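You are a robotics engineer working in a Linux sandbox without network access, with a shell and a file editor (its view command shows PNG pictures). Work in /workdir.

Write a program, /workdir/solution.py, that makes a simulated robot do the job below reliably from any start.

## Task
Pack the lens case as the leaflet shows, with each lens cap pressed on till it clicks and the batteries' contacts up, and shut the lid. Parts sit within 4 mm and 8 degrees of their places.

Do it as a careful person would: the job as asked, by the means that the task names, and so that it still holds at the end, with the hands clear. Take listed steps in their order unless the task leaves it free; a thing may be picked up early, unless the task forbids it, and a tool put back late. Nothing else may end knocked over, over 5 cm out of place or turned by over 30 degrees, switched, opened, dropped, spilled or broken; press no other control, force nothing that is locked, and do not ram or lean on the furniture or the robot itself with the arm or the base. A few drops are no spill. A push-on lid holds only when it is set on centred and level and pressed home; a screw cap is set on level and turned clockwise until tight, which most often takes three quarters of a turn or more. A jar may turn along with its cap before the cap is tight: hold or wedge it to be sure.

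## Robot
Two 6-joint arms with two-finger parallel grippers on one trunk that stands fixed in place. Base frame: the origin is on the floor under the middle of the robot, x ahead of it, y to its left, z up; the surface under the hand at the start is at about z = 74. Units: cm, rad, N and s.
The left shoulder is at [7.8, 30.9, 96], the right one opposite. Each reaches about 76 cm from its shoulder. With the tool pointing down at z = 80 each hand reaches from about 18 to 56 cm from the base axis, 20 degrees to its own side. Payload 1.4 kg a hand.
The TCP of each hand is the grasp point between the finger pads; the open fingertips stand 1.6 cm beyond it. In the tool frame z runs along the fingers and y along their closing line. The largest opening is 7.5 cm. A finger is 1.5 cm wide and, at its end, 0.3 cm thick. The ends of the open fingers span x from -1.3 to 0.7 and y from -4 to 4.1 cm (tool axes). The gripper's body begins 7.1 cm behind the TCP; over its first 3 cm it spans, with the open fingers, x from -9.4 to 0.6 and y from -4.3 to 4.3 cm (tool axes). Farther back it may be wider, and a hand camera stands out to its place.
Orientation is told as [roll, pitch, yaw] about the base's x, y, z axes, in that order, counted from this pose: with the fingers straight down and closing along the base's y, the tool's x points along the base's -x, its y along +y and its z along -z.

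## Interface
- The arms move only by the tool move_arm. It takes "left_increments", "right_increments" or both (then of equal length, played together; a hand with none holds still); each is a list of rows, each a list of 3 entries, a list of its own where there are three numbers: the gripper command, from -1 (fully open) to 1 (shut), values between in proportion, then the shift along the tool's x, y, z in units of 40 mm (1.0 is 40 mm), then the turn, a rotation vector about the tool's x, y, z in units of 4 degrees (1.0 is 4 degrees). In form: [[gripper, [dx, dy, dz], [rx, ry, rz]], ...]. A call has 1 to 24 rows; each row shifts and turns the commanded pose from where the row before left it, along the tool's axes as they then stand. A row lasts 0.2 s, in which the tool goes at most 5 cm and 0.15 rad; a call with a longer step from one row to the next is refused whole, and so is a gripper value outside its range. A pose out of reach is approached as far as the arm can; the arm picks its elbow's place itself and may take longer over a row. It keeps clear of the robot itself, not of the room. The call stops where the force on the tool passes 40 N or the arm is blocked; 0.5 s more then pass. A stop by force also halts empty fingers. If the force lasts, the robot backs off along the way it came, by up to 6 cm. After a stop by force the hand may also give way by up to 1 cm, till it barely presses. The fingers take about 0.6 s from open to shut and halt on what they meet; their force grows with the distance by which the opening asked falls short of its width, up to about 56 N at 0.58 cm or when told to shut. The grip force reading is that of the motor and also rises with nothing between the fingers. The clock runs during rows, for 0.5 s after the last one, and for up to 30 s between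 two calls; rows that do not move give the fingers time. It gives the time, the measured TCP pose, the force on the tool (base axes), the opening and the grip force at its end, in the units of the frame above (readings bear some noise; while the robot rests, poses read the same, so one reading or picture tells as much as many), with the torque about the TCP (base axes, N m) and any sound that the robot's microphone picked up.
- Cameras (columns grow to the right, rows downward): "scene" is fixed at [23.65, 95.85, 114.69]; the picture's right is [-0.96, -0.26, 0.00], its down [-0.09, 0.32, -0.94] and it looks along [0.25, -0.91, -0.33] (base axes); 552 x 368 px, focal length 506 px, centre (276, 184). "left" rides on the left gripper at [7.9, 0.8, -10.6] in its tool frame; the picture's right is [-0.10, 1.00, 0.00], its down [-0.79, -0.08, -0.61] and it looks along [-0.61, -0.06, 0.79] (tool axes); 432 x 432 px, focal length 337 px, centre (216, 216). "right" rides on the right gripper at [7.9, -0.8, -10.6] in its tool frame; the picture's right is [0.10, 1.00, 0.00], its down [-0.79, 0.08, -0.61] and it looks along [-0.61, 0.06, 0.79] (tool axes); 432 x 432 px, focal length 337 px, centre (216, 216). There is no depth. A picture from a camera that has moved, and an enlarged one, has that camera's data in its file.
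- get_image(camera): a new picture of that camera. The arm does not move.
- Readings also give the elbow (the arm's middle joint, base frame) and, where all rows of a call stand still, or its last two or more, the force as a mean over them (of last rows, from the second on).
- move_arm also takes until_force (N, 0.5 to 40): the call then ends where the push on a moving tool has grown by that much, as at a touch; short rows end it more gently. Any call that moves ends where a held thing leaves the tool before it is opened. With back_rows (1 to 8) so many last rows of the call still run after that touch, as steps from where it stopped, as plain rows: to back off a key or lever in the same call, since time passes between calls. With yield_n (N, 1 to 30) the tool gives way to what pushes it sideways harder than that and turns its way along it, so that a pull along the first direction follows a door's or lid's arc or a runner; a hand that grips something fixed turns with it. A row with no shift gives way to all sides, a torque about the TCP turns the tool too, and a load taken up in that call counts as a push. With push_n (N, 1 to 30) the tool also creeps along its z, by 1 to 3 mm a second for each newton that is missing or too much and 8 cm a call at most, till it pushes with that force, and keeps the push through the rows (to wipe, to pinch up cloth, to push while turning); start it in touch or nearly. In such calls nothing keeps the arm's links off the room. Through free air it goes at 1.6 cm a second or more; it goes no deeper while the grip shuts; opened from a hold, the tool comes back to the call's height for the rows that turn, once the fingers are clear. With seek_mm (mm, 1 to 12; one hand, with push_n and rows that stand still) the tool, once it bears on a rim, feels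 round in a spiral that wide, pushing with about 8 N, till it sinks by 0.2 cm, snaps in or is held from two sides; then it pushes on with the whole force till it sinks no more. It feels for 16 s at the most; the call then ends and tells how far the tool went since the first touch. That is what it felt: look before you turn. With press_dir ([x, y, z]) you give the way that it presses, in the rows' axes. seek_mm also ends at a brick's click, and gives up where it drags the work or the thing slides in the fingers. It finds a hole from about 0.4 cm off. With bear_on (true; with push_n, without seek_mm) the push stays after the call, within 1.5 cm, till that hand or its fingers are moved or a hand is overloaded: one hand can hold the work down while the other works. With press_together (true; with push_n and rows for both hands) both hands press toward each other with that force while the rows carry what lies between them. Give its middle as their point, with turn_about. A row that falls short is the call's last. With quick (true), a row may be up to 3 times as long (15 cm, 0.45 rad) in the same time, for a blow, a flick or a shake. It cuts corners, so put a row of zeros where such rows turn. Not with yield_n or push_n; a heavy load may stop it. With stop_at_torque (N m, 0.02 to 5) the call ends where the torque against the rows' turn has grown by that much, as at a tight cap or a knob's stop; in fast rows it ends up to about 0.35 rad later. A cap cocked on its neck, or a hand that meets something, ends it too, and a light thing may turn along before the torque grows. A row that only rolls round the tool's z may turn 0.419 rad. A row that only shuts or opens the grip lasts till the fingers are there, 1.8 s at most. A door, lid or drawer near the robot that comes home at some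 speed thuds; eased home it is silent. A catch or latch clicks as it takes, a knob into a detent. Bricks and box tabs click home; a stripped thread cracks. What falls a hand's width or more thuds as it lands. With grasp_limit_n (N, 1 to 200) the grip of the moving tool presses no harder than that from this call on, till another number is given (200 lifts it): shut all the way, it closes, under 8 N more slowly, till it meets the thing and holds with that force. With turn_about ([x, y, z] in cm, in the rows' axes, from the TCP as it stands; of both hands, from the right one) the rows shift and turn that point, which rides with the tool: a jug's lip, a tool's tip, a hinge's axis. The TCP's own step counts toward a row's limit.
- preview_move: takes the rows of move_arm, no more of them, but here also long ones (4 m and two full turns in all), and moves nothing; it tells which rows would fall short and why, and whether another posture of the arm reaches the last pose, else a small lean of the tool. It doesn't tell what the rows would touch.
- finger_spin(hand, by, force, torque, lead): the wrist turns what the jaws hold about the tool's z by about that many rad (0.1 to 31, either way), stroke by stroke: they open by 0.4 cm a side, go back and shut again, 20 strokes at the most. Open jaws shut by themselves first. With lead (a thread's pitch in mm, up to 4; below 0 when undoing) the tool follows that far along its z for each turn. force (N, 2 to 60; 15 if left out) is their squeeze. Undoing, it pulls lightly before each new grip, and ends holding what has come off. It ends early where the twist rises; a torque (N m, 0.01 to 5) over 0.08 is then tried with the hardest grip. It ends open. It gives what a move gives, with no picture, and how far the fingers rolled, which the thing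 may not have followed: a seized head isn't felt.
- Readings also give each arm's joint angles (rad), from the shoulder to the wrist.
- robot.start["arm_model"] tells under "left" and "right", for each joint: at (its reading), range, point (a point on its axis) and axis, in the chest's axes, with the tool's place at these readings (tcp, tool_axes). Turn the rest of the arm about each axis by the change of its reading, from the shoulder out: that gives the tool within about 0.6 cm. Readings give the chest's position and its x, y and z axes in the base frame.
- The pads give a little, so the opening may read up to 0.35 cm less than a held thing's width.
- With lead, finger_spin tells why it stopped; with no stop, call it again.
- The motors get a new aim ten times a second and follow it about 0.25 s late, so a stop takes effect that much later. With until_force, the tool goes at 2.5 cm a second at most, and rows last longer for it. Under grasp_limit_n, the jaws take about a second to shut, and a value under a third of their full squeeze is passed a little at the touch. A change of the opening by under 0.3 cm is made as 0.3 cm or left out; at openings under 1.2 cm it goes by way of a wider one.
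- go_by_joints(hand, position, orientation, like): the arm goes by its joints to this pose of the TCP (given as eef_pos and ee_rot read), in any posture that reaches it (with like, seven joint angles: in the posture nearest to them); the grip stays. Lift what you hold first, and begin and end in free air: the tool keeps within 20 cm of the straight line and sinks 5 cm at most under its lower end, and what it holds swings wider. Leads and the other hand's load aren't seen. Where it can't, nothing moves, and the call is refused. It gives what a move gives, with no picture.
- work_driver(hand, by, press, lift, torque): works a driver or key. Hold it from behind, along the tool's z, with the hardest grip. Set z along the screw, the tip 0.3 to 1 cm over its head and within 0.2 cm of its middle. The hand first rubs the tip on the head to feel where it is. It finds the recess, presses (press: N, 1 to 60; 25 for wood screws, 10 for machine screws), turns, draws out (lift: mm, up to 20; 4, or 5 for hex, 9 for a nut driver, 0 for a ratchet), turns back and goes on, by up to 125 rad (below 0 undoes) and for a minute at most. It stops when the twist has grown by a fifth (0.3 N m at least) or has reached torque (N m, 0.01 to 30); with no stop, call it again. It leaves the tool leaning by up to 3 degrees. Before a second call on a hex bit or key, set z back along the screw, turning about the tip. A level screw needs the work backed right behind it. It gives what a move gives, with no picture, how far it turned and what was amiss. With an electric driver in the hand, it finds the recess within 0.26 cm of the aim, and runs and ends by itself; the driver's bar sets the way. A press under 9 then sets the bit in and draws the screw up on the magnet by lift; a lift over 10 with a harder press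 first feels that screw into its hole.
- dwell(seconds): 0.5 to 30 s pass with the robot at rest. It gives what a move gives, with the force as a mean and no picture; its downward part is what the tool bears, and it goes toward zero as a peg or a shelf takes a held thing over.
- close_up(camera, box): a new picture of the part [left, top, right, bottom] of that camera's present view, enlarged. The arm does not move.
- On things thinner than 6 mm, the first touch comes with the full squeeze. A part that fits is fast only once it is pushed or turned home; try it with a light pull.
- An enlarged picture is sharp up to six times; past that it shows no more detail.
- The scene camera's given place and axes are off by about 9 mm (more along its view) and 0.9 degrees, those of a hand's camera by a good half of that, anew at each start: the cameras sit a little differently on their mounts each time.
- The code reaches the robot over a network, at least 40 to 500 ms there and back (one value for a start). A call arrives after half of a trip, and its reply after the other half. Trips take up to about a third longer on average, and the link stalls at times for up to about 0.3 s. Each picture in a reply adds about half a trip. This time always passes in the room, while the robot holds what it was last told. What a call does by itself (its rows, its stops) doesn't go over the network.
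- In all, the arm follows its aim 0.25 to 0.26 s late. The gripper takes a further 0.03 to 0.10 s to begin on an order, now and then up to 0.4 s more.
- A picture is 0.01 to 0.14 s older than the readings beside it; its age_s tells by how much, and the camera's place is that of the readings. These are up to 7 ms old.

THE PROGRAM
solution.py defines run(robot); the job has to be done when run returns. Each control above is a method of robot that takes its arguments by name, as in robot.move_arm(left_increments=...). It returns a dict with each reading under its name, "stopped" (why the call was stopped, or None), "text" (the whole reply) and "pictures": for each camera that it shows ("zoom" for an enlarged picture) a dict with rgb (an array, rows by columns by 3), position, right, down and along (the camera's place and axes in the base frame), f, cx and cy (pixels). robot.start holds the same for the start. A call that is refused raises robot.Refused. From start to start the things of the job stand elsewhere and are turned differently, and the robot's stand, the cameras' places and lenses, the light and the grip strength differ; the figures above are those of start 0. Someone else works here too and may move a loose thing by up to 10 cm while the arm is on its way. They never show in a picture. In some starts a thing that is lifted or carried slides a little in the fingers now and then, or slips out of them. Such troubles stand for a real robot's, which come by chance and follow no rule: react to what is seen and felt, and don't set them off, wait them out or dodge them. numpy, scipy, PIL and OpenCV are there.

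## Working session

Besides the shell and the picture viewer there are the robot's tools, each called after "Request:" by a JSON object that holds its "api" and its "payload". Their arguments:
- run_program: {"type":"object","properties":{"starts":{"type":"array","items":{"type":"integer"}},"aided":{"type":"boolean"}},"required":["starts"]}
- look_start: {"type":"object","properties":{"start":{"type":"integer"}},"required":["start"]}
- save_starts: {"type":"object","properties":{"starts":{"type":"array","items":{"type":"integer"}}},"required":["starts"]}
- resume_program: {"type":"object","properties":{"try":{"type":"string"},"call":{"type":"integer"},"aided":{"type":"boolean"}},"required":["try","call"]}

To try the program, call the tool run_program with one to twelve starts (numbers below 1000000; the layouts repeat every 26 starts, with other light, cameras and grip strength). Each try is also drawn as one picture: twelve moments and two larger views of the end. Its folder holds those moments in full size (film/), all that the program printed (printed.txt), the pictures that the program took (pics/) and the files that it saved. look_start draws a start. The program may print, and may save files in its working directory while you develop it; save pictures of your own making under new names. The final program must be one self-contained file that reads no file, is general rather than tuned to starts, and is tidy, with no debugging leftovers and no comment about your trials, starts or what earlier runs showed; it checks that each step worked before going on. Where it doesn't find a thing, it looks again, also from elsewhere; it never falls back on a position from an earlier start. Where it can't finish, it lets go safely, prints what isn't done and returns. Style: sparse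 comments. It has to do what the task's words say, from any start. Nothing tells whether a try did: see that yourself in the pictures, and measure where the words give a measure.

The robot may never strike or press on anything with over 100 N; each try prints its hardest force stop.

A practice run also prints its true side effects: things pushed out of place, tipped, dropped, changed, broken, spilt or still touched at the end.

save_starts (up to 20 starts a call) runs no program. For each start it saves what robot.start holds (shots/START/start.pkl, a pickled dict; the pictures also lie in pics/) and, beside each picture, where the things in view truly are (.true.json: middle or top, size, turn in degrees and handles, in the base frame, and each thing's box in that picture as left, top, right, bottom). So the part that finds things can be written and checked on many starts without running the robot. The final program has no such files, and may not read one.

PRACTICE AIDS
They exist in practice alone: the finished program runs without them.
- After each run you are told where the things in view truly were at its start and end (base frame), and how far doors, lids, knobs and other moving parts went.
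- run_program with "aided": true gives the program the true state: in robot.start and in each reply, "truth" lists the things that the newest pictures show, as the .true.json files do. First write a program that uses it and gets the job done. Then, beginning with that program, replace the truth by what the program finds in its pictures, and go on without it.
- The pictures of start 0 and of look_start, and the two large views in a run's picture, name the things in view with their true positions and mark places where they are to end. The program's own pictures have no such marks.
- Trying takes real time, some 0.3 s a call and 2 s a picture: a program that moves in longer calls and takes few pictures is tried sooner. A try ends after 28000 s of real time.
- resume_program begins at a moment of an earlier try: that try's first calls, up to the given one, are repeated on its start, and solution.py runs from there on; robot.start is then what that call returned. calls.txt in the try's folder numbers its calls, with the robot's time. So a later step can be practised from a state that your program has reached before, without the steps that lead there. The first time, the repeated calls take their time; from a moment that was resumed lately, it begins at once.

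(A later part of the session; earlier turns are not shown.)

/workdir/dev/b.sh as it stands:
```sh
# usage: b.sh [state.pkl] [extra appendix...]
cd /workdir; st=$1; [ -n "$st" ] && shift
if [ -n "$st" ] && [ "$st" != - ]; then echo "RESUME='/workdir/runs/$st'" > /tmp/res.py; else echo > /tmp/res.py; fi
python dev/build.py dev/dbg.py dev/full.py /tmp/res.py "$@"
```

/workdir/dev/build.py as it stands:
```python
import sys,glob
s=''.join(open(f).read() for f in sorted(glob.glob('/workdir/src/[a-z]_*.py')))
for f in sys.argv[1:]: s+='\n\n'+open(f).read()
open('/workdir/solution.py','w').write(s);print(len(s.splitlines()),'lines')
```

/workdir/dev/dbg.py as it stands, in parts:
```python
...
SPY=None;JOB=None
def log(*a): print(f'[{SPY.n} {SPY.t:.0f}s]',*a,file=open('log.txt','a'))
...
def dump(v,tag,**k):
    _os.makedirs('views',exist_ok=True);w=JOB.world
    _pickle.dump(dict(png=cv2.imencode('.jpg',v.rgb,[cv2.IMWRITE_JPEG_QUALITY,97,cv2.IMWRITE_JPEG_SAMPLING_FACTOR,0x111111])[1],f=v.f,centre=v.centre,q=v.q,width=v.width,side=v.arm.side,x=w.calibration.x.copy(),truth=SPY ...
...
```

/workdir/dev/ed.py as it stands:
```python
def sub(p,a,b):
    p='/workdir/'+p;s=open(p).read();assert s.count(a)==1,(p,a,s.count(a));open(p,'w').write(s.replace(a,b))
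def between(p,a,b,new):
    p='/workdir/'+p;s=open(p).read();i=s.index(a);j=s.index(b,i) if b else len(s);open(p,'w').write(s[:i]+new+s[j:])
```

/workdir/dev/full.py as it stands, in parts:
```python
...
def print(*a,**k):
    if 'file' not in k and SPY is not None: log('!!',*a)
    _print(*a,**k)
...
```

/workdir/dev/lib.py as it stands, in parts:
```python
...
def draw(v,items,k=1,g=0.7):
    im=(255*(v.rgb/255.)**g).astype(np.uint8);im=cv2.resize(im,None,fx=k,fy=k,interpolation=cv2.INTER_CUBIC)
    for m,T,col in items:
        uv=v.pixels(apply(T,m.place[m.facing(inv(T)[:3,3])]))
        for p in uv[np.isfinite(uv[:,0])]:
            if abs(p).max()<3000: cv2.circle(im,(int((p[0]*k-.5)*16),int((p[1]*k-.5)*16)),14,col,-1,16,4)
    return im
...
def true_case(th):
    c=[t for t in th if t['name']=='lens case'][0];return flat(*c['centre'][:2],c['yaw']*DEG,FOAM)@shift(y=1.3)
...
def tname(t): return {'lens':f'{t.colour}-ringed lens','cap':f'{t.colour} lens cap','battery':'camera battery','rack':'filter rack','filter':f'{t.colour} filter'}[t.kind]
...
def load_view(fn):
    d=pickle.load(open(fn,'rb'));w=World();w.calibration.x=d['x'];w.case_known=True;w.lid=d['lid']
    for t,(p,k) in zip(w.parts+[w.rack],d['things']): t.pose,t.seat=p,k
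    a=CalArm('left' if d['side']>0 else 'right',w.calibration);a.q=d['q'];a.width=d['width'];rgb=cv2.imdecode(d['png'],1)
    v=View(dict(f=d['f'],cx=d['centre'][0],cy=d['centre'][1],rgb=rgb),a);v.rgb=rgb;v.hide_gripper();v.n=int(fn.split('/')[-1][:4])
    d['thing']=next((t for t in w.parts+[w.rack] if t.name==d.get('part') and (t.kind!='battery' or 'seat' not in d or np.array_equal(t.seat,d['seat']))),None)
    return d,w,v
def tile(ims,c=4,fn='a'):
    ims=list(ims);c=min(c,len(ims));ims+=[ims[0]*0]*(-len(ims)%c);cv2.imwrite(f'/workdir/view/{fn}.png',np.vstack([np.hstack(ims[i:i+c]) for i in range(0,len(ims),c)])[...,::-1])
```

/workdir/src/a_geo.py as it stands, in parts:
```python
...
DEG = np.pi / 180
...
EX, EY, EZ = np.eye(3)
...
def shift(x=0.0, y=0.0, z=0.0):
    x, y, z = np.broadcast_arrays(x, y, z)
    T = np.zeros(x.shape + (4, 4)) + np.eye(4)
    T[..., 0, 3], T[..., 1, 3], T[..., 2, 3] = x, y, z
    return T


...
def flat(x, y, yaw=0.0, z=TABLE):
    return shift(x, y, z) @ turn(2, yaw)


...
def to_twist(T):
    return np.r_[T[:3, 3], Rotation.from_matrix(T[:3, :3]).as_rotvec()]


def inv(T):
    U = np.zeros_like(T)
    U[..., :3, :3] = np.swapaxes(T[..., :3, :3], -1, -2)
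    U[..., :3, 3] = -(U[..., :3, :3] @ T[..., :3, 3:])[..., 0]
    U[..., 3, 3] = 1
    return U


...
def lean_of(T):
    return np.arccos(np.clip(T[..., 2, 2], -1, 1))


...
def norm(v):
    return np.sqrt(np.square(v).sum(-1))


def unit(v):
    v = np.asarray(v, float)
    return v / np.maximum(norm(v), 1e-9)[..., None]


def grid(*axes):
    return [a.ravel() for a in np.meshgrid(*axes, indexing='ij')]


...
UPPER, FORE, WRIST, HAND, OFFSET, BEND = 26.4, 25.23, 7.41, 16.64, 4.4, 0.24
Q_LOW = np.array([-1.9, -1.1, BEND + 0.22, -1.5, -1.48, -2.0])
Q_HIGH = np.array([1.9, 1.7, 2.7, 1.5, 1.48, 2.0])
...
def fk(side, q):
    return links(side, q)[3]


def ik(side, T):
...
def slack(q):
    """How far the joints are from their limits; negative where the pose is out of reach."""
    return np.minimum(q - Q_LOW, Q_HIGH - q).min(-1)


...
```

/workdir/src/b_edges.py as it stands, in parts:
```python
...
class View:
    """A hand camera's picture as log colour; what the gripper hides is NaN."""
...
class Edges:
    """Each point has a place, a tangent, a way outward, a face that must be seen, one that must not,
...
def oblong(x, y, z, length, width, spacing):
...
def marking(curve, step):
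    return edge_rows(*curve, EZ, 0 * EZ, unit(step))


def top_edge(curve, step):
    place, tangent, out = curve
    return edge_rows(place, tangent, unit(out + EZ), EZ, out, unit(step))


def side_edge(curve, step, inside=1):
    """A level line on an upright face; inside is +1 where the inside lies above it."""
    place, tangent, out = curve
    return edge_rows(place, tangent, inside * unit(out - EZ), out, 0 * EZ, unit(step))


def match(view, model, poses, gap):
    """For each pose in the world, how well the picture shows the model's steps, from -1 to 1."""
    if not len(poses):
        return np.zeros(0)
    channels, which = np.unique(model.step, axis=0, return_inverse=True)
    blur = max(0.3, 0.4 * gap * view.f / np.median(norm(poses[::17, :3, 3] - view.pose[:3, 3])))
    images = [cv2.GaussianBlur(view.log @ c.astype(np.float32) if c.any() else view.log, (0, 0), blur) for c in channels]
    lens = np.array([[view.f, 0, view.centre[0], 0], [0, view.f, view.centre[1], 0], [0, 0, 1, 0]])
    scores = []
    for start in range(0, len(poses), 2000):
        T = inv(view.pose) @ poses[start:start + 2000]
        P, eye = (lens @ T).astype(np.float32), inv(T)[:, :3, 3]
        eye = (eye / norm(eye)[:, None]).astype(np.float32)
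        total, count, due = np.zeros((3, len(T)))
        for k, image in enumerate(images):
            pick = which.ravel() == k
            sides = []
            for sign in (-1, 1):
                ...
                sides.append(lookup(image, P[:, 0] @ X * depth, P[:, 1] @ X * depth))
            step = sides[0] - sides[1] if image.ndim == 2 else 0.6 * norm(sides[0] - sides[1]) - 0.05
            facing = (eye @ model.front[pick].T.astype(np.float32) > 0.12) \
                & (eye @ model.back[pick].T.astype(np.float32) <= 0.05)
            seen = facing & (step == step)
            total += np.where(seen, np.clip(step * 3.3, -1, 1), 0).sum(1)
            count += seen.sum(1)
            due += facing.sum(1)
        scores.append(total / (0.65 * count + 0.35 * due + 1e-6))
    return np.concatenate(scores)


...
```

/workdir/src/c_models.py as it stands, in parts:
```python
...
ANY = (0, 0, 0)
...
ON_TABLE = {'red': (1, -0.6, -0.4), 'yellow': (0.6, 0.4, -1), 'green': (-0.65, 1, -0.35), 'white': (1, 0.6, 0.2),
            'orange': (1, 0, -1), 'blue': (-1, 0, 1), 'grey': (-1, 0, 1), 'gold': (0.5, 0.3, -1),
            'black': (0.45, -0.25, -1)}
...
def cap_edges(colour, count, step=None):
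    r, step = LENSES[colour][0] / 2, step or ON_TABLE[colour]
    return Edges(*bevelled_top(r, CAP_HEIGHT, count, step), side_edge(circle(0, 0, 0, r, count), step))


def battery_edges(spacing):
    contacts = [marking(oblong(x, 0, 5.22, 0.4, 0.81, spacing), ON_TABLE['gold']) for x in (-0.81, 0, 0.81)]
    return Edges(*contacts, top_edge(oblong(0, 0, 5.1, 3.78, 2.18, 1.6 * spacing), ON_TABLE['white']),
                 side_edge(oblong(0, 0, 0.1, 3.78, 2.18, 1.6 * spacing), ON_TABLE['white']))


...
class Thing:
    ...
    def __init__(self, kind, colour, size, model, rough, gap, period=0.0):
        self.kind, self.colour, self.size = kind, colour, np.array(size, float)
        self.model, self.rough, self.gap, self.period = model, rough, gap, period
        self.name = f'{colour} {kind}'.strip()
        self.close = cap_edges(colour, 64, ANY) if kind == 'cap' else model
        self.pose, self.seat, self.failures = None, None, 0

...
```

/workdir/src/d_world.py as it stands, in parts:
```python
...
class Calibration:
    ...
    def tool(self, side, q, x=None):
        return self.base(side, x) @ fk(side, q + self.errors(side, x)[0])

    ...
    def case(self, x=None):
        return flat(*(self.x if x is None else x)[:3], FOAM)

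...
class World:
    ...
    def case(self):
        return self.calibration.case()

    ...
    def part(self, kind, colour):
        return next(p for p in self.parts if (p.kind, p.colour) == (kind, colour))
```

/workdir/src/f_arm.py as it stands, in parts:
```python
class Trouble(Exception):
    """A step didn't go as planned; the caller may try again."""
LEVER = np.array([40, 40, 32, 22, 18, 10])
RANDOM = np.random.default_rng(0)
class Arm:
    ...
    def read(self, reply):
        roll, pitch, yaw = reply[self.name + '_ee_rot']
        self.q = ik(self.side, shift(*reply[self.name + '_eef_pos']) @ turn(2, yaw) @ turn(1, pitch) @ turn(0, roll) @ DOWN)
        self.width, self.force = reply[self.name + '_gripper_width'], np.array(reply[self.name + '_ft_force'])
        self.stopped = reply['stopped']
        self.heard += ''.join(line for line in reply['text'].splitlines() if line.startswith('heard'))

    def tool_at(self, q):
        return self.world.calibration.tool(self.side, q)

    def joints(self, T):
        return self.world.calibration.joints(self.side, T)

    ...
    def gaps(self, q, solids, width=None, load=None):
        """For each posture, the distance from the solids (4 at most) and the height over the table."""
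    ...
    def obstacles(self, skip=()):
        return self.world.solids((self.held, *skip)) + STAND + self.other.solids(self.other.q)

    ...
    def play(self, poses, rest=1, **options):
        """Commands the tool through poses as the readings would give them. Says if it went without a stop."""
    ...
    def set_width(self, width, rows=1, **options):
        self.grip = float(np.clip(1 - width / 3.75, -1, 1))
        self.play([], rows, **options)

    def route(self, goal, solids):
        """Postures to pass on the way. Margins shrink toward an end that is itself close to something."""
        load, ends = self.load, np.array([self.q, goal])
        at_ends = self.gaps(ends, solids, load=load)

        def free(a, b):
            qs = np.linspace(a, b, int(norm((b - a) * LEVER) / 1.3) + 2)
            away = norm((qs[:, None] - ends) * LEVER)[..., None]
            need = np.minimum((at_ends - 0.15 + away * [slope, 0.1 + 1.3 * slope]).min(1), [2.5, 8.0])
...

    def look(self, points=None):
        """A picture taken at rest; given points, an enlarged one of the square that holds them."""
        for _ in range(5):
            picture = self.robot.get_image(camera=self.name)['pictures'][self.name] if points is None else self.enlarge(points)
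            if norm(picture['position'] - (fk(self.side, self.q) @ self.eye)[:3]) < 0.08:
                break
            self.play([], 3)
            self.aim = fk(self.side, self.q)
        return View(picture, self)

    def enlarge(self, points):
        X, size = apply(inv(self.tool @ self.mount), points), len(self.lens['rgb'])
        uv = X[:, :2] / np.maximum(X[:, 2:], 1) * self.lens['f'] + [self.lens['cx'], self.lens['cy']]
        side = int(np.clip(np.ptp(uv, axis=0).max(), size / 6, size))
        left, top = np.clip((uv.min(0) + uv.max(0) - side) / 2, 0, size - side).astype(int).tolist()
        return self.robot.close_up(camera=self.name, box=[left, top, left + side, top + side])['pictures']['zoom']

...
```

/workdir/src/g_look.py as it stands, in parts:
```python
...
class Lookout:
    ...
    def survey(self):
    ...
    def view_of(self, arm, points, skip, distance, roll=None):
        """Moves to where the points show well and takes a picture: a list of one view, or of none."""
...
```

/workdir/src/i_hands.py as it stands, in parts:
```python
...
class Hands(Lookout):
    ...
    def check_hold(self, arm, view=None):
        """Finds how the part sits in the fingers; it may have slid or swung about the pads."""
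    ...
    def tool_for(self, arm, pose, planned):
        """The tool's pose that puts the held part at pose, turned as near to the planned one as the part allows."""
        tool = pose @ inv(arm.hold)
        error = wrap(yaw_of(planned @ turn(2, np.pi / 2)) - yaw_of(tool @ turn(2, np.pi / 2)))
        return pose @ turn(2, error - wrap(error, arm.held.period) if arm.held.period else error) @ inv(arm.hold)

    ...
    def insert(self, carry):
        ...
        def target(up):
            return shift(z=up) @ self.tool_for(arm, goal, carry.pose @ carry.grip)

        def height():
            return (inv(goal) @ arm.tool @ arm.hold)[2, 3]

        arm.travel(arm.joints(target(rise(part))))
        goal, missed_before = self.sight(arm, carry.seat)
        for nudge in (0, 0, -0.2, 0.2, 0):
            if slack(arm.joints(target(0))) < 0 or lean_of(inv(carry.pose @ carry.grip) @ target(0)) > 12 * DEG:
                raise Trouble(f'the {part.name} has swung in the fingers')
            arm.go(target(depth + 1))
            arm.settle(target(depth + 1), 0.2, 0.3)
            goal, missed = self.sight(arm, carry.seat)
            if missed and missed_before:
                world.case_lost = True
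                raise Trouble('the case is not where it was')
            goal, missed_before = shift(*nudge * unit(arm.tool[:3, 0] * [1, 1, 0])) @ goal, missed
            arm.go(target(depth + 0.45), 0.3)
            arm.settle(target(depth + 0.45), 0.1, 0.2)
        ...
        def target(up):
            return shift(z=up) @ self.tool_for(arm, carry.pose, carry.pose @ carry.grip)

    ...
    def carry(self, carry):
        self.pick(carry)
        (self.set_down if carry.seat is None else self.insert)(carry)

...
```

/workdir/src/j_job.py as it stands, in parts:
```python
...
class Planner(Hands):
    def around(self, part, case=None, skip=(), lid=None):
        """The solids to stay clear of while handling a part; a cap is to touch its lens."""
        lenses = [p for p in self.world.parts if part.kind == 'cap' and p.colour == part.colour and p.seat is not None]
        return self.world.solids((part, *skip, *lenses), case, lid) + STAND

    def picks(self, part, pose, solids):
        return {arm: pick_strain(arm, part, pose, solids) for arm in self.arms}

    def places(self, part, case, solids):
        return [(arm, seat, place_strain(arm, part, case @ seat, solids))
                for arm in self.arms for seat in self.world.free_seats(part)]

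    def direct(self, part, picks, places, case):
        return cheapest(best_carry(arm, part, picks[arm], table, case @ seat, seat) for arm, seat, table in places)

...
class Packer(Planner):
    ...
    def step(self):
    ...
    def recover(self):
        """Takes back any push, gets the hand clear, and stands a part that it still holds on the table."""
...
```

View /workdir/view/a.png

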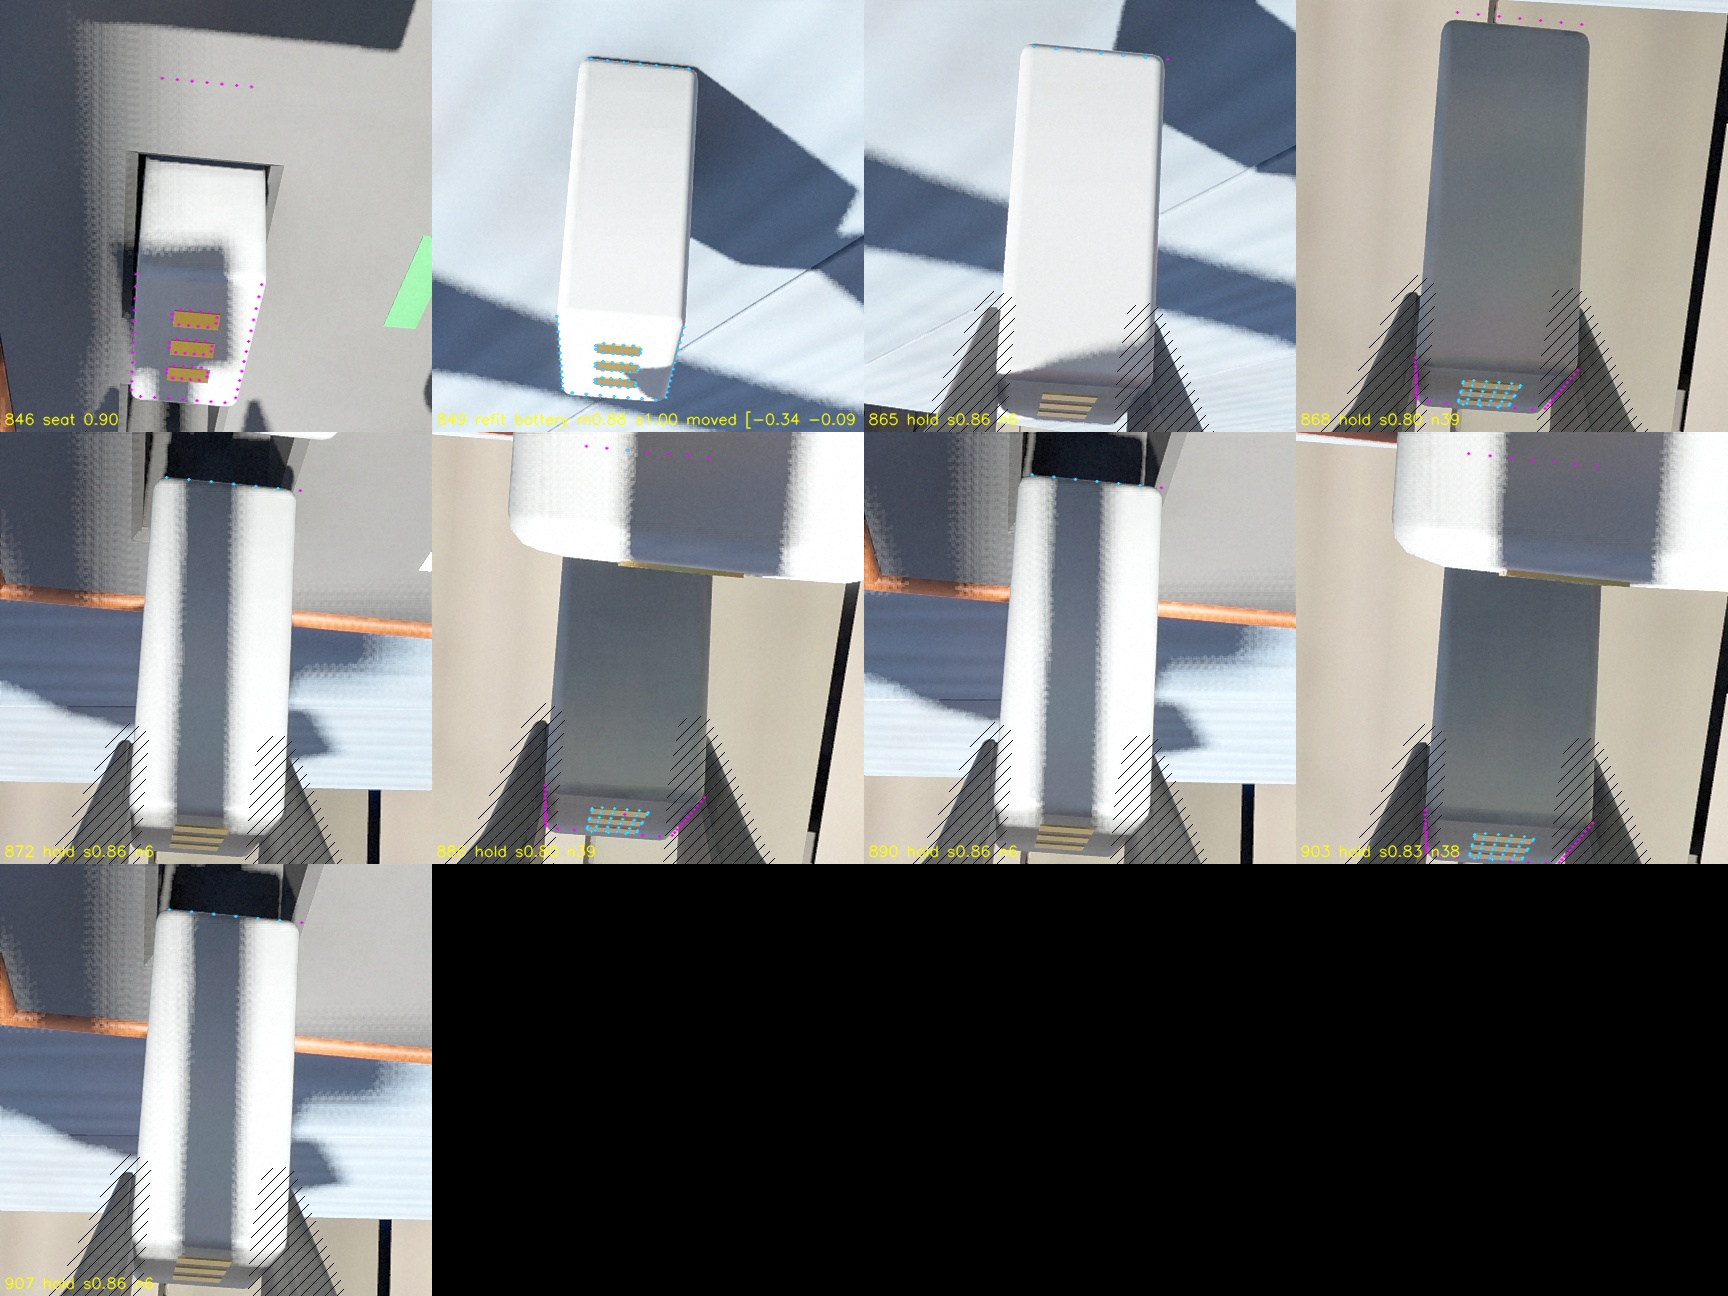

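```bash
cd /workdir; python - <<'E'
import sys;sys.path.insert(0,'dev')
from ed import *
sub('src/b_edges.py',"    scores = []\n","    sums = []\n")
sub('src/b_edges.py',"""        scores.append(total / (0.65 * count + 0.35 * due + 1e-6))
    return np.concatenate(scores)
""","""        sums.append([total, count, due])
    total, count, due = np.hstack(sums)
    return total / (0.65 * count + 0.35 * np.maximum(due, 0.8 * due.max()) + 1e-6)
""")
between('src/f_arm.py',"    def route(self","    def look(",'''    def upright(self, q):
        """The nearest postures in which a held part stands upright, as far as the joints allow."""
        if self.held is None or not len(q):
            return q
        pose = self.tool_at(q) @ self.hold
        axis = unit(np.cross(pose[:, :3, 2], EZ)) * lean_of(pose)[:, None]
        pose[:, :3, :3] = Rotation.from_rotvec(axis).as_matrix() @ pose[:, :3, :3]
        return np.clip(self.joints(pose @ inv(self.hold)), Q_LOW + 0.25 * np.eye(6)[2], Q_HIGH)

    def way(self, a, b, pace):
        q = np.linspace(a, b, int(norm((b - a) * LEVER) / pace) + 2)
        change = self.upright(q) - q
        if np.abs(change[[0, -1]]).max() > 0.5 or np.abs(np.diff(change, axis=0)).max() > 0.3:
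            return q
        return q + change - np.linspace(change[0], change[-1], len(q))

    def route(self, goal, solids):
        """Postures to pass on the way. Margins shrink toward an end that is itself close to something."""
        load, ends = self.load, np.array([self.q, goal])
        at_ends = self.gaps(ends, solids, load=load)

        def free(a, b):
            qs = self.way(a, b, 1.3)
            away = norm((qs[:, None] - ends) * LEVER)[..., None]
            need = np.minimum((at_ends - 0.15 + away * [slope, 0.1 + 1.3 * slope]).min(1), [2.5, 8.0])
            return (self.gaps(qs, solids, load=load) >= need).all()

        slope, trees, tools = 0.15, ([[ends[0]]], [[ends[1]]]), fk(self.side, ends)
        lifts = ik(self.side, np.vstack([shift(z=up) @ tools @ shift(z=-back) for up, back in ((4, 4), (7, 0), (0, 7))]))
        found = free(*ends) and [ends[0], ends[1]]
        for slope, spread in zip(*grid((0.15, 0.1, 0.05, 0.01), (4, 7, 11, 16, 22))):
            if found:
                break
            vias = ends[0] + (ends[1] - ends[0]) * RANDOM.uniform(-0.2, 1.2, (150, 1)).clip(0, 1)
            vias = np.clip(vias + RANDOM.normal(0, spread, vias.shape) / LEVER, Q_LOW, Q_HIGH)
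            vias = self.upright(vias) if slope > 0.07 else vias
            vias = vias[(self.gaps(vias, solids, load=load) > np.minimum(at_ends.min(0) + 1, [2.5, 8])).all(1)]
            vias = sorted(vias, key=lambda v: norm((ends - v) * LEVER).sum())[:16]
            for via in list(lifts[(slack(lifts) > 0) & (spread == 7)]) + vias:
                joined = [next((path + [via] for path in sorted(tree, key=lambda p: norm((p[-1] - via) * LEVER))[:2]
                                if free(path[-1], via)), None) for tree in trees]
                if all(joined):
                    found = joined[0] + joined[1][-2::-1]
                    break
                for tree, path in zip(trees, joined):
                    tree += [path] if path else []
        if not found:
            raise Trouble(f'no way for the {self.name} arm')
        for k in range(len(found) - 2, 0, -1):
            if free(found[k - 1], found[k + 1]):
                del found[k]
        return found

    def travel(self, goal, skip=()):
        """Along a free route, the slower the nearer it comes to things or to the arm's full stretch."""
        solids = self.obstacles(skip)
        path, poses = self.route(goal, solids), []
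        for a, b in zip(path, path[1:]):
            qs = self.way(a, b, 0.25)
            Ts, room = fk(self.side, qs), self.gaps(qs, solids, load=self.load).min(1)
            steps = inv(Ts[:-1]) @ Ts[1:]
            turns = np.maximum(Rotation.from_matrix(steps[:, :3, :3]).magnitude(), np.abs(np.diff(qs, axis=0))[:, :3].max(1))
            speed = np.clip(np.minimum(0.6 + 0.85 * room, 5 * (qs[:, 2] - BEND)), 1, 4)
            time = np.r_[0, np.cumsum(np.maximum(norm(steps[:, :3, 3]), 29 * turns) / speed[1:])]
            ticks = np.linspace(0, time[-1], int(time[-1]) + 2)[1:]
            poses += list(fk(self.side, np.stack([np.interp(ticks, time, angles) for angles in qs.T], 1))) + [Ts[-1]]
        if not self.play(poses):
            raise Trouble(f'the {self.name} arm met something')
        self.aim = fk(self.side, self.q)

''')
E
head -c 1500 runs/032_start20/truth.jsonl; python - <<'E'
import json
print(json.load(open('/workdir/shots/0/pics/000_left.true.json')) if 0 else '')
import glob
f=glob.glob('/workdir/shots/0/**/*.true.json',recursive=True)[0];d=json.load(open(f));print(json.dumps(d)[:1500])
E
```

```text
[0, 0, [{"name": "lens case", "centre": [58.8, -6.1, 75.9], "yaw": -17.0, "tilt": 0, "foot_top_z": [74.0, 77.8]}, {"name": "red-ringed lens", "centre": [42.6, 21.3, 76.4], "yaw": 71.0, "tilt": 0, "foot_top_z": [74.0, 78.8]}, {"name": "yellow-ringed lens", "centre": [57.5, 42.1, 76.6], "yaw": 55.0, "tilt": 0, "foot_top_z": [74.0, 79.2]}, {"name": "green-ringed lens", "centre": [35.4, 29.7, 76.7], "yaw": 165.0, "tilt": 0, "foot_top_z": [74.0, 79.5]}, {"name": "white-ringed lens", "centre": [36.6, 40.4, 76.9], "yaw": -1.0, "tilt": 0, "foot_top_z": [74.0, 79.8]}, {"name": "orange filter", "centre": [55.6, 21.0, 77.1], "yaw": -93.0, "tilt": 0, "foot_top_z":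 [74.6, 79.6]}, {"name": "blue filter", "centre": [56.1, 29.4, 77.1], "yaw": -93.0, "tilt": 0, "foot_top_z": [74.6, 79.6]}, {"name": "grey filter", "centre": [55.9, 25.2, 77.1], "yaw": -93.0, "tilt": 0, "foot_top_z": [74.6, 79.6]}, {"name": "camera battery", "centre": [55.6, -30.9, 76.6], "yaw": 13.0, "tilt": 0, "foot_top_z": [74.0, 79.2]}, {"name": "camera battery", "centre": [37.3, -21.1, 76.6], "yaw": 116.0, "tilt": 0, "foot_top_z": [74.0, 79.2]}, {"name": "red lens cap", "centre": [37.4, -28.8, 74.7], "yaw": 12.0, "tilt": 0, "foot_top_z": [74.0, 75.4]}, {"name": "yellow lens cap", "centre": [60.4, -37.9, 74.7], "yaw": 96.0, "tilt": 0, "foot_top_z": [74.0, 75.4]}, {"name": "green lens cap", "centre": [44.9, -37.9, 74.7], "yaw": 117.0, "tilt": 0, "foot_top_z": [74.0, 75.4]}, {"name": "white lens cap", "centre": [45.9, -28.1, 7
{"time_s": 0.0, "things": [{"name": "lens case", "centre": [34.4, -3.1, 75.9], "size": [31.0, 20.0, 3.8], "yaw": -90.0, "tilt": 0, "foot_top_z": [74.0, 77.8], "box": [282, 178, 394, 255]}, {"name": "red-ringed lens", "centre": [36.9, 20.3, 76.4], "size": [5.5, 5.5, 4.8], "yaw": 43.0, "tilt": 0, "foot_top_z": [74.0, 78.8], "box": [298, 238, 331, 275]}, {"name": "yellow-ringed lens", "centre": [46.4, 35.8, 76.6], "size": [5.1, 5.1, 5.2], "yaw": 146.0, "tilt": 0, "foot_top_z": [74.0, 79.2], "box": [212, 273, 248, 320]}, {"name": "green-ringed lens", "centre": [58.6, 9.1, 76.7], "size": [4.7, 4.7, 5.5], "yaw": 87.0, "tilt": 0, "foot_top_z": [74.0, 79.5], "box": [204, 202, 228, 233]}, {"name": "white-ringed lens", "centre": [35.4, 31.4, 76.9], "size": [4.3, 4.3, 5.8], "yaw": 76.0, "tilt": 0, "foot_top_z": [74.0, 79.8], "box": [296, 265, 326, 312]}, {"name": "orange filter", "centre": [53.9, 16.2, 77.1], "size": [0.8, 5.0, 5.0], "yaw": -80.0, "tilt": 0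, "foot_top_z": [74.6, 79.6], "box": [212, 220, 240, 241]}, {"name": "blue filter", "centre": [52.5, 24.5, 77.1], "size": [0.8, 5.0, 5.0], "yaw": -80.0, "tilt": 0, "foot_top_z": [74.6, 79.6], "box": [202, 239, 233, 262]}, {"name": "grey filter", "centre": [53.2, 20.4, 77.1], "size": [0.8, 5.0, 5.0], "yaw": -80.0, "tilt": 0, "foot_top_z": [74.6, 79.6], "box": [207, 229, 237, 251]}, {"name": "camera battery", "centre": [30.3, -32.7, 76.6], "size": [3.8, 2.2, 5.2], "yaw": 4.0, "tilt": 0, "foot_top_z": [74.0, 79.2], "box": [368, 159, 384,
```

```bash
cd /workdir; cat > dev/drop.py <<'E'
# deliberate drops: DROP(part) -> bool is asked at each travel with a held part
_rng=np.random.default_rng(5)
DROP=lambda part:False
_travel=Arm.travel
def _tr(s,goal,skip=()):
    if s.held is None or not DROP(s.held): return _travel(s,goal,skip)
    def play(poses,*a,**k):
        del s.play
        poses=list(poses);n=int(_rng.integers(2,len(poses)));held=s.held
        if n>3: s.play(poses[:n-3],0)
        rows=[];g=[s.grip]*min(n,3)+[1-(s.width+1.0)/3.75]*1
        for T,grip in zip(poses[max(n-3,0) if n>3 else 0:],g):
            step,s.aim=to_twist(inv(s.aim)@T),T;rows.append([grip,(step[:3]/4).tolist(),(step[3:]/(4*DEG)).tolist()])
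        s.read(s.robot.move_arm(**{s.name+'_increments':rows}));s.aim=fk(s.side,s.q);P=s.tool@s.hold
        s.play([],5) if 0 else None
        s.read(s.robot.move_arm(**{s.name+'_increments':[[1,[0,0,0],[0,0,0]]]*5}))
        log('DROPPED',held.name,'row',n,'of',len(poses),'at',P[:3,3],'lean',round(lean_of(P)/DEG))
        raise Trouble(f'the {held.name} has slipped out')
    s.play=play
    try: return _travel(s,goal,skip)
    finally: s.__dict__.pop('play',None)
Arm.travel=_tr
E
cat > /tmp/x.py <<'E'
DROP=lambda part:True
def _lk(s,points=None):
    p=s.robot.get_image(camera=s.name)['pictures'][s.name] if points is None else s.enlarge(points)
    d=(inv(fk(s.side,s.q))@np.r_[p['position'],1]-s.eye)[:3]
    print(SPY.n,s.name,'zoom' if points is not None else 'full',d,s.q,p.get('age_s'),file=open('still.txt','a'))
    return View(p,s)
Arm.look=_lk
def pack(s):
    global _rng
    s.survey();w=s.world;_rng=np.random.default_rng(int(abs(w.case[0,3])*100))
    for p in w.parts:
        if p.pose is None: continue
        try:
            so=s.around(p);c=s.direct(p,s.picks(p,p.pose,so),s.places(p,w.case,so),w.case)
            if c.cost>8: continue
            s.move=c;s.carry(c)
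        except Trouble as t:
            print(t);arm=c.arm
            if 'slipped' not in str(t): s.recover();continue
            at=arm.tool[:3,3];s.recover();arm.set_width(7.5,2);
            for dist in (28,20):
                tp=SPY.truth.get(tname(p));tp=min(tp,key=lambda x:norm(np.subtract(x['centre'],at)))
                c3=np.array(tp['centre']) if dist==20 else np.r_[at[:2],75]
                if c3[2]<70: break
                for v in s.view_of(arm,c3+np.c_[tuple(grid((-3,3),(-3,3),(0,)))],(),dist): dump(v,'fallen',part=p.name)
            tp=min(SPY.truth.get(tname(p)),key=lambda x:norm(np.subtract(x['centre'],at)))
            log('LANDED',p.name,tp['centre'],'tilt',tp['tilt'],'yaw',tp['yaw'],tp['foot_top_z'],'in case',(inv(true_case())@np.r_[tp['centre'],1])[:3],'rolled %.1f'%norm(np.subtract(tp['centre'][:2],at[:2])))
            p.pose=flat(*tp['centre'][:2],0,tp['foot_top_z'][0]) if tp['centre'][2]>70 else None
            if p.kind=='lens': p.seat=None
Packer.pack=pack
E
bash dev/b.sh - dev/drop.py /tmp/x.py
```

```text
2265 lines
```

Request:
{"api": "run_program", "payload": {"starts": [5], "aided": true}}

```text
start 5: the program ran to its end; ended at 577 s after 295 calls; force stops 0; side effects: none; picture: runs/033_start5/film.png
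truly, at the start (base frame, cm): lens case middle [34.3, -8.4, 75.9], turned -89.0 degrees; red-ringed lens middle [33.6, 14.0, 76.4], turned 44.0 degrees; yellow-ringed lens middle [28.7, 30.0, 76.6], turned 164.0 degrees; green-ringed lens middle [23.9, 14.3, 76.7], turned -25.0 degrees; white-ringed lens middle [47.4, 32.7, 76.9], turned 152.0 degrees; orange filter middle [45.2, 15.4, 77.1], turned -82.0 degrees; blue filter middle [44.1, 23.7, 77.1], turned -82.0 degrees; grey filter middle [44.6, 19.5, 77.1], turned -82.0 degrees; camera battery middle [26.7, -43.0, 76.6], turned -137.0 degrees; camera battery middle [44.7, -27.7, 76.6], turned 151.0 degrees; red lens cap middle [33.7, -33.7, 74.7], turned -53.0 degrees; yellow lens cap middle [45.3, -50.7, 74.7], turned -64.0 degrees; green lens cap middle [34.9, -42.3, 74.7], turned 92.0 degrees; white lens cap middle [58.9, -31.9, 74.7], turned -47.0 degrees; lens case lid middle [50.2, -8.1, 85.5], turned to 108.0 degrees (shut 0.0, open 108.0); filter rack middle [44.6, 19.5, 75.0], turned -82.0 degrees
truly, at the end (base frame, cm): lens case middle [34.3, -8.4, 75.9], turned -89.0 degrees; red-ringed lens middle [39.6, 2.0, 78.7], turned 6.0 degrees; yellow-ringed lens middle [39.3, -4.5, 78.9], turned 24.0 degrees; green-ringed lens middle [40.2, -12.7, 79.1], turned -24.0 degrees; white-ringed lens middle [45.4, 37.2, 76.9], turned -171.0 degrees; orange filter middle [32.2, 6.5, 78.2], turned -84.0 degrees; blue filter middle [35.7, 17.9, 74.4], turned -167.0 degrees; grey filter middle [34.3, 4.1, 78.8], turned -84.0 degrees; camera battery middle [32.3, -35.1, 76.6], turned -121.0 degrees; camera battery middle [30.5, -19.3, 79.5], turned -79.0 degrees; red lens cap middle [32.6, -7.7, 78.3],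 turned -126.0 degrees; yellow lens cap middle [37.7, -8.3, 79.9], turned 77.0 degrees; green lens cap middle [39.2, -17.8, 78.3], turned 153.0 degrees; white lens cap middle [43.4, -21.0, 78.8], turned 134.0 degrees
truly, parts that move: lens case lid turns from 0 (shut) to 108 (open) degrees: 108 at the start, 108 to 108 on the way, 108 at the end
the red lens has slipped out
the yellow lens has slipped out
the green lens has slipped out
the white lens has slipped out
the red cap has slipped out
the yellow cap has slipped out
the green cap has slipped out
the white cap has slipped out
the orange filter has slipped out
the blue filter has slipped out
the grey filter has slipped out
the battery has slipped out
the battery has slipped out
```

```bash
cd /workdir; grep 'DROPPED\|LANDED\|END' runs/033*/log.txt | cut -c1-190; awk 'NR%3==0' runs/033*/still.txt | head -30
```

```text
[81 169s] DROPPED red lens row 15 of 17 at [40.91  2.05 82.28] lean 1
[85 175s] LANDED red lens [39.6, 2.0, 78.7] tilt 55 yaw 6.0 [74.7, 82.7] in case [-10.31   4.18   0.9 ] rolled 1.1
[96 201s] DROPPED yellow lens row 24 of 25 at [40.74 -5.13 81.86] lean 0
[100 206s] LANDED yellow lens [39.3, -4.5, 78.9] tilt 44 yaw 24.0 [74.7, 83.2] in case [-3.81  3.77  1.1 ] rolled 1.6
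[113 237s] DROPPED green lens row 18 of 19 at [ 41.04 -12.05  82.27] lean 1
[117 242s] LANDED green lens [40.2, -12.7, 79.1] tilt 21 yaw -24.0 [75.4, 82.7] in case [4.4  4.52 1.3 ] rolled 0.7
[130 266s] DROPPED white lens row 5 of 31 at [48.4  27.39 84.32] lean 1
[136 274s] LANDED white lens [45.4, 37.2, 76.9] tilt 180 yaw -171.0 [74.0, 79.8] in case [-45.4   10.59  -0.9 ] rolled 10.4
[148 299s] DROPPED red cap row 12 of 19 at [37.8  -2.7  85.15] lean 1
[152 304s] LANDED red cap [32.8, -7.7, 78.3] tilt 180 yaw -125.0 [77.6, 79.0] in case [-0.73 -2.79  0.5 ] rolled 6.7
[165 332s] DROPPED yellow cap row 17 of 26 at [40.09 -8.13 85.71] lean 1
[169 338s] LANDED yellow cap [37.7, -8.3, 79.9] tilt 137 yaw 77.0 [77.5, 82.3] in case [-0.04  2.1   2.1 ] rolled 2.0
[180 362s] DROPPED green cap row 13 of 21 at [ 39.89 -15.2   83.82] lean 0
[186 370s] LANDED green cap [39.2, -17.8, 78.3] tilt 0 yaw 153.0 [77.6, 79.0] in case [9.48 3.44 0.5 ] rolled 2.3
[198 401s] DROPPED white cap row 24 of 31 at [ 44.28 -25.78  88.72] lean 1
[200 403s] LANDED white cap [43.4, -21.0, 78.8] tilt 165 yaw 134.0 [77.4, 80.3] in case [12.76  7.58  1.  ] rolled 4.5
[216 435s] DROPPED orange filter row 11 of 13 at [32.72  2.86 81.45] lean 0
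[220 440s] LANDED orange filter [32.7, 3.6, 80.1] tilt 0 yaw -85.0 [77.6, 82.6] in case [-12.03  -2.69   2.3 ] rolled 0.6
[232 465s] DROPPED blue filter row 4 of 19 at [40.51 21.18 81.11] lean 0
[238 474s] LANDED blue filter [35.7, 17.9, 74.4] tilt 90 yaw -167.0 [74.0, 74.8] in case [-26.27   0.56  -3.4 ] rolled 5.6
[253 502s] DROPPED grey filter row 15 of 28 at [35.03  1.62 86.24] lean 0
[257 509s] LANDED grey filter [34.3, 4.1, 78.8] tilt 83 yaw -84.0 [77.6, 80.0] in case [-12.5   -1.08   1.  ] rolled 2.6
[273 541s] DROPPED battery row 28 of 30 at [ 32.56 -18.94  81.56] lean 0
[277 546s] LANDED battery [30.5, -19.3, 79.5] tilt 39 yaw -79.0 [76.4, 82.6] in case [10.83 -5.29  1.7 ] rolled 2.1
[287 566s] DROPPED battery row 3 of 14 at [ 33.92 -33.06  81.81] lean 0
[293 573s] LANDED battery [32.3, -35.1, 76.6] tilt 0 yaw -121.0 [74.0, 79.2] in case [26.66 -3.77 -1.2 ] rolled 2.7
[295 577s] END cpu 64
9 right full [ 0.02 -0.    0.  ] [ 0.4  -0.2   1.81  1.48 -0.   -0.  ] 0.042
15 right full [ 0.04 -0.01 -0.01] [0.41 0.26 1.25 1.47 0.   0.01] 0.054
21 right full [ 0.03  0.05 -0.03] [-0.2   0.58  0.92  1.45  0.24 -1.57] 0.033
27 right full [-0.05  0.06  0.01] [ 0.84  0.59  0.91  1.45  0.25 -1.57] 0.034
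35 left full [-0.03  0.01  0.  ] [-0.39 -0.2   1.8   1.48  0.    0.01] 0.038
41 left full [-0.03 -0.01  0.  ] [-0.41  0.26  1.23  1.49 -0.01 -0.01] 0.037
47 left full [-0.04  0.06 -0.02] [ 0.2   0.58  0.91  1.46 -0.24  1.57] 0.026
53 left full [-0.04  0.06  0.  ] [-0.85  0.58  0.92  1.46 -0.25  1.57] 0.045
59 left full [-0.09  0.1   0.02] [-1.03 -0.35  2.29  0.53 -0.26  0.96] 0.035
66 right full [ 0.01 -0.02 -0.01] [1.17 0.3  1.68 1.27 0.41 1.07] 0.056
85 left full [-0.04  0.09 -0.02] [-1.11  0.73  1.47  1.12 -0.49  1.25] 0.03
100 left full [-0.08  0.11  0.01] [-1.06  0.73  1.35  0.98 -0.28  1.47] 0.026
117 right full [0.02 0.04 0.01] [ 0.49  0.44  1.58  1.12 -0.12 -0.52] 0.026
134 left full [ 0.01  0.06 -0.02] [-0.25  0.18  1.92  0.85 -0.51 -1.15] 0.056
145 right zoom [ 0.   -0.04 -0.03] [-0.08  0.25  2.47  0.13  0.2   0.46] 0.03
162 right zoom [-0.02  0.02 -0.01] [-0.47  0.71  1.72  0.36  0.05  0.09] 0.039
177 right zoom [-0.   -0.01 -0.02] [-0.4   0.33  2.36  0.1  -0.05 -0.13] 0.034
195 right zoom [ 0.03 -0.03 -0.02] [-0.05  1.24  0.7   1.   -0.05 -0.08] 0.049
220 left full [0.05 0.02 0.03] [-0.41  0.12  2.18  0.64  0.52 -1.26] 0.032
236 left full [-0.07  0.06  0.  ] [-0.37  0.47  1.67  1.08 -0.44 -0.54] 0.049
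250 left zoom [-0.1   0.04  0.01] [-0.31  0.67  1.57  0.88  0.14  1.11] 0.036
269 right zoom [ 0.02 -0.07  0.02] [-0.02  0.94  1.19  1.2  -0.08  0.38] 0.037
285 right zoom [-0.05 -0.08 -0.02] [-0.58  0.33  2.17  0.71 -0.02  0.2 ] 0.041
```

```bash
cd /workdir; sed -i "s/(fk(self.side, self.q) @ self.eye)\[:3\]) < 0.08/(fk(self.side, self.q) @ self.eye)[:3]) < 0.25/" src/f_arm.py; cd dev; cat > t.py <<'E'
from lib import *
ims=[]
F=sorted(glob.glob('/workdir/runs/033_start5/views/*fallen.pkl'))
for fn in F[1::2][:12]:
    d,w,v=load_view(fn)
    im=draw(v,[]);cv2.putText(im,f'{v.n} {d["part"]}',(4,424),0,0.5,(255,255,0),1,16);ims.append(im)
tile(ims)
E
python t.py
```

```text
(no output)
```

View /workdir/view/a.png

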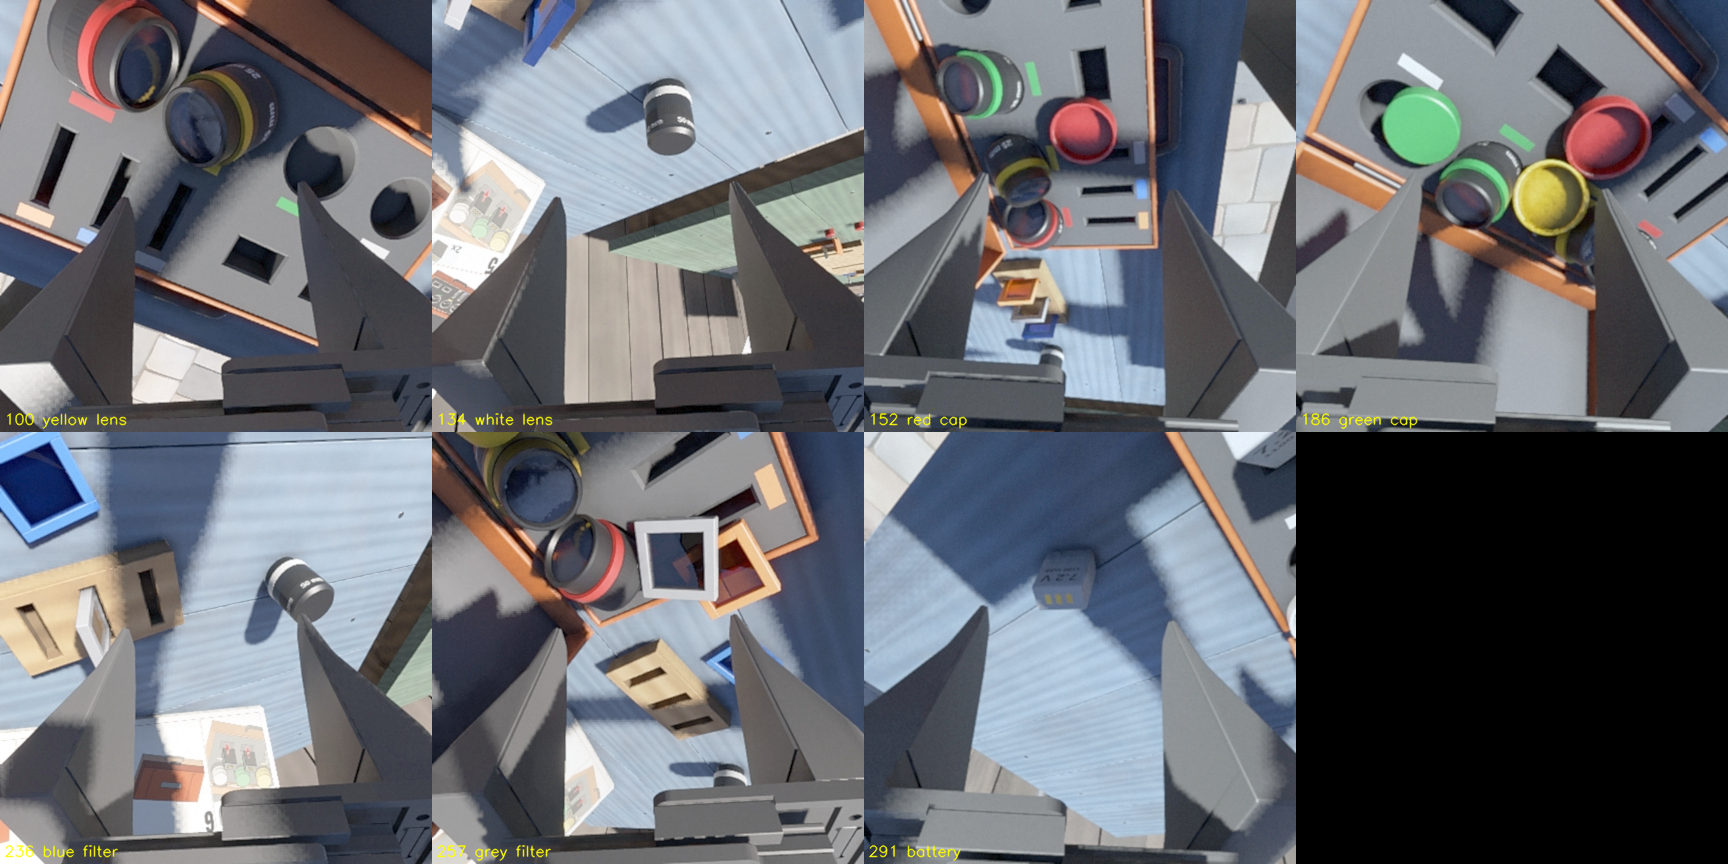

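```bash
cd /workdir; python - <<'E'
import sys;sys.path.insert(0,'dev')
from ed import *
sub('src/c_models.py',"""def battery_edges(spacing):
    contacts = [marking(oblong(x, 0, 5.22, 0.4, 0.81, spacing), ON_TABLE['gold']) for x in (-0.81, 0, 0.81)]
    return Edges(*contacts, top_edge(oblong(0, 0, 5.1, 3.78, 2.18, 1.6 * spacing), ON_TABLE['white']),
                 side_edge(oblong(0, 0, 0.1, 3.78, 2.18, 1.6 * spacing), ON_TABLE['white']))
""","""def battery_edges(spacing, step=ON_TABLE['white']):
    contacts = [marking(oblong(x, 0, 5.22, 0.4, 0.81, spacing), ON_TABLE['gold']) for x in (-0.81, 0, 0.81)]
    return Edges(*contacts, top_edge(oblong(0, 0, 5.1, 3.78, 2.18, 1.6 * spacing), step),
                 side_edge(oblong(0, 0, 0.1, 3.78, 2.18, 1.6 * spacing), step))
""")
sub('src/c_models.py',"self.close = cap_edges(colour, 64, ANY) if kind == 'cap' else model","self.close = cap_edges(colour, 64, ANY) if kind == 'cap' else battery_edges(0.2, ANY) if kind == 'battery' else model")
sub('src/i_hands.py',"""            if slack(arm.joints(target(0))) < 0 or lean_of(inv(carry.pose @ carry.grip) @ target(0)) > 12 * DEG:
                raise Trouble(f'the {part.name} has swung in the fingers')
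""","")
sub('src/i_hands.py',"""            return shift(z=up) @ self.tool_for(arm, goal, carry.pose @ carry.grip)

        def height""","""            tool = self.tool_for(arm, goal, carry.pose @ carry.grip)
            if slack(arm.joints(tool)) < -0.1 or lean_of(inv(carry.pose @ carry.grip) @ tool) > 12 * DEG:
                raise Trouble(f'the {part.name} has swung in the fingers')
            return shift(z=up) @ tool

        def height""")
E
cd dev; cat > t.py <<'E'
from lib import *
exec(open('/workdir/src/j_job.py').read())
for fn in sorted(glob.glob('/workdir/runs/032*/views/*hold.pkl')+glob.glob('/workdir/runs/031*/views/*hold.pkl')+glob.glob('/workdir/runs/029_start1[12]/views/*hold.pkl')):
    d=pickle.load(open(fn,'rb'))
    if d['part']!='battery': continue
    d,w,v=load_view(fn);a=v.arm;a.held=d['thing'];a.first_hold=a.hold=d['first'];a.tool=v.tool
    Hands.check_hold(None,a,v)
    x=to_twist(shift(z=-1.1)@a.hold@inv(a.first_hold)@shift(z=1.1));y=to_twist(shift(z=-1.1)@d['new']@inv(a.first_hold)@shift(z=1.1))
    print(v.n,x[:3].round(2),round(x[4]/DEG,1),'| old',y[:3].round(2),round(y[4]/DEG,1))
E
python t.py | awk 'NR%2==0'; cd ..; bash dev/b.sh
```

```text
423 [-0.   -0.    0.05] 0.5 | old [ 0.11  0.01 -0.13] -0.4
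443 [-0.03  0.01 -0.04] -0.1 | old [-0.07  0.02 -0.02] 1.0
450 [ 0.02  0.01 -0.13] -0.3 | old [-0.09  0.02  0.04] 1.1
430 [ 0.02 -0.    0.05] -0.1 | old [-0.02  0.    0.09] -0.8
450 [-0.09  0.01  0.12] 0.5 | old [-0.01  0.    0.02] 0.1
456 [-0.02  0.    0.02] 0.2 | old [-0.04  0.    0.05] 0.4
850 [ 0.09  0.01 -0.09] -1.3 | old [-0.05  0.01  0.1 ] -1.5
870 [ 0.08  0.   -0.03] -1.6 | old [ 0.01 -0.01  0.1 ] 0.0
876 [ 0.07 -0.   -0.02] -1.6 | old [0.   0.   0.11] 0.2
888 [ 0.18 -0.    0.17] -0.6 | old [0.14 0.01 0.23] 1.5
899 [0.19 0.   0.15] -0.8 | old [0.14 0.   0.23] 1.5
910 [ 0.18 -0.    0.16] -0.6 | old [0.14 0.   0.23] 1.4
828 [ 0.11  0.01 -0.16] -0.6 | old [ 0.08  0.02 -0.12] -0.4
865 [-0.08  0.01  0.08] -1.3 | old [-0.1   0.    0.42] 23.7
872 [-0.07  0.02  0.06] -1.4 | old [-0.04 -0.01  0.36] 23.7
890 [-0.07  0.02  0.05] -1.4 | old [-0.2  -0.01  0.84] 23.6
907 [-0.07  0.01  0.07] 0.2 | old [-0.09  0.    0.48] 23.6
920 [-0.07  0.02  0.05] -1.4 | old [-0.14 -0.01  0.66] 23.6
936 [-0.09  0.01  0.08] 0.1 | old [-0.09 -0.01  0.48] 23.6
954 [-0.08  0.01  0.07] 0.3 | old [ 0.04  0.01 -0.06] 0.1
979 [-0.02  0.02  0.01] -0.2 | old [-0.02  0.02  0.01] -0.2
985 [ 0.03  0.02 -0.09] -1.4 | old [-0.02  0.01  0.01] -0.2
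2210 lines
```

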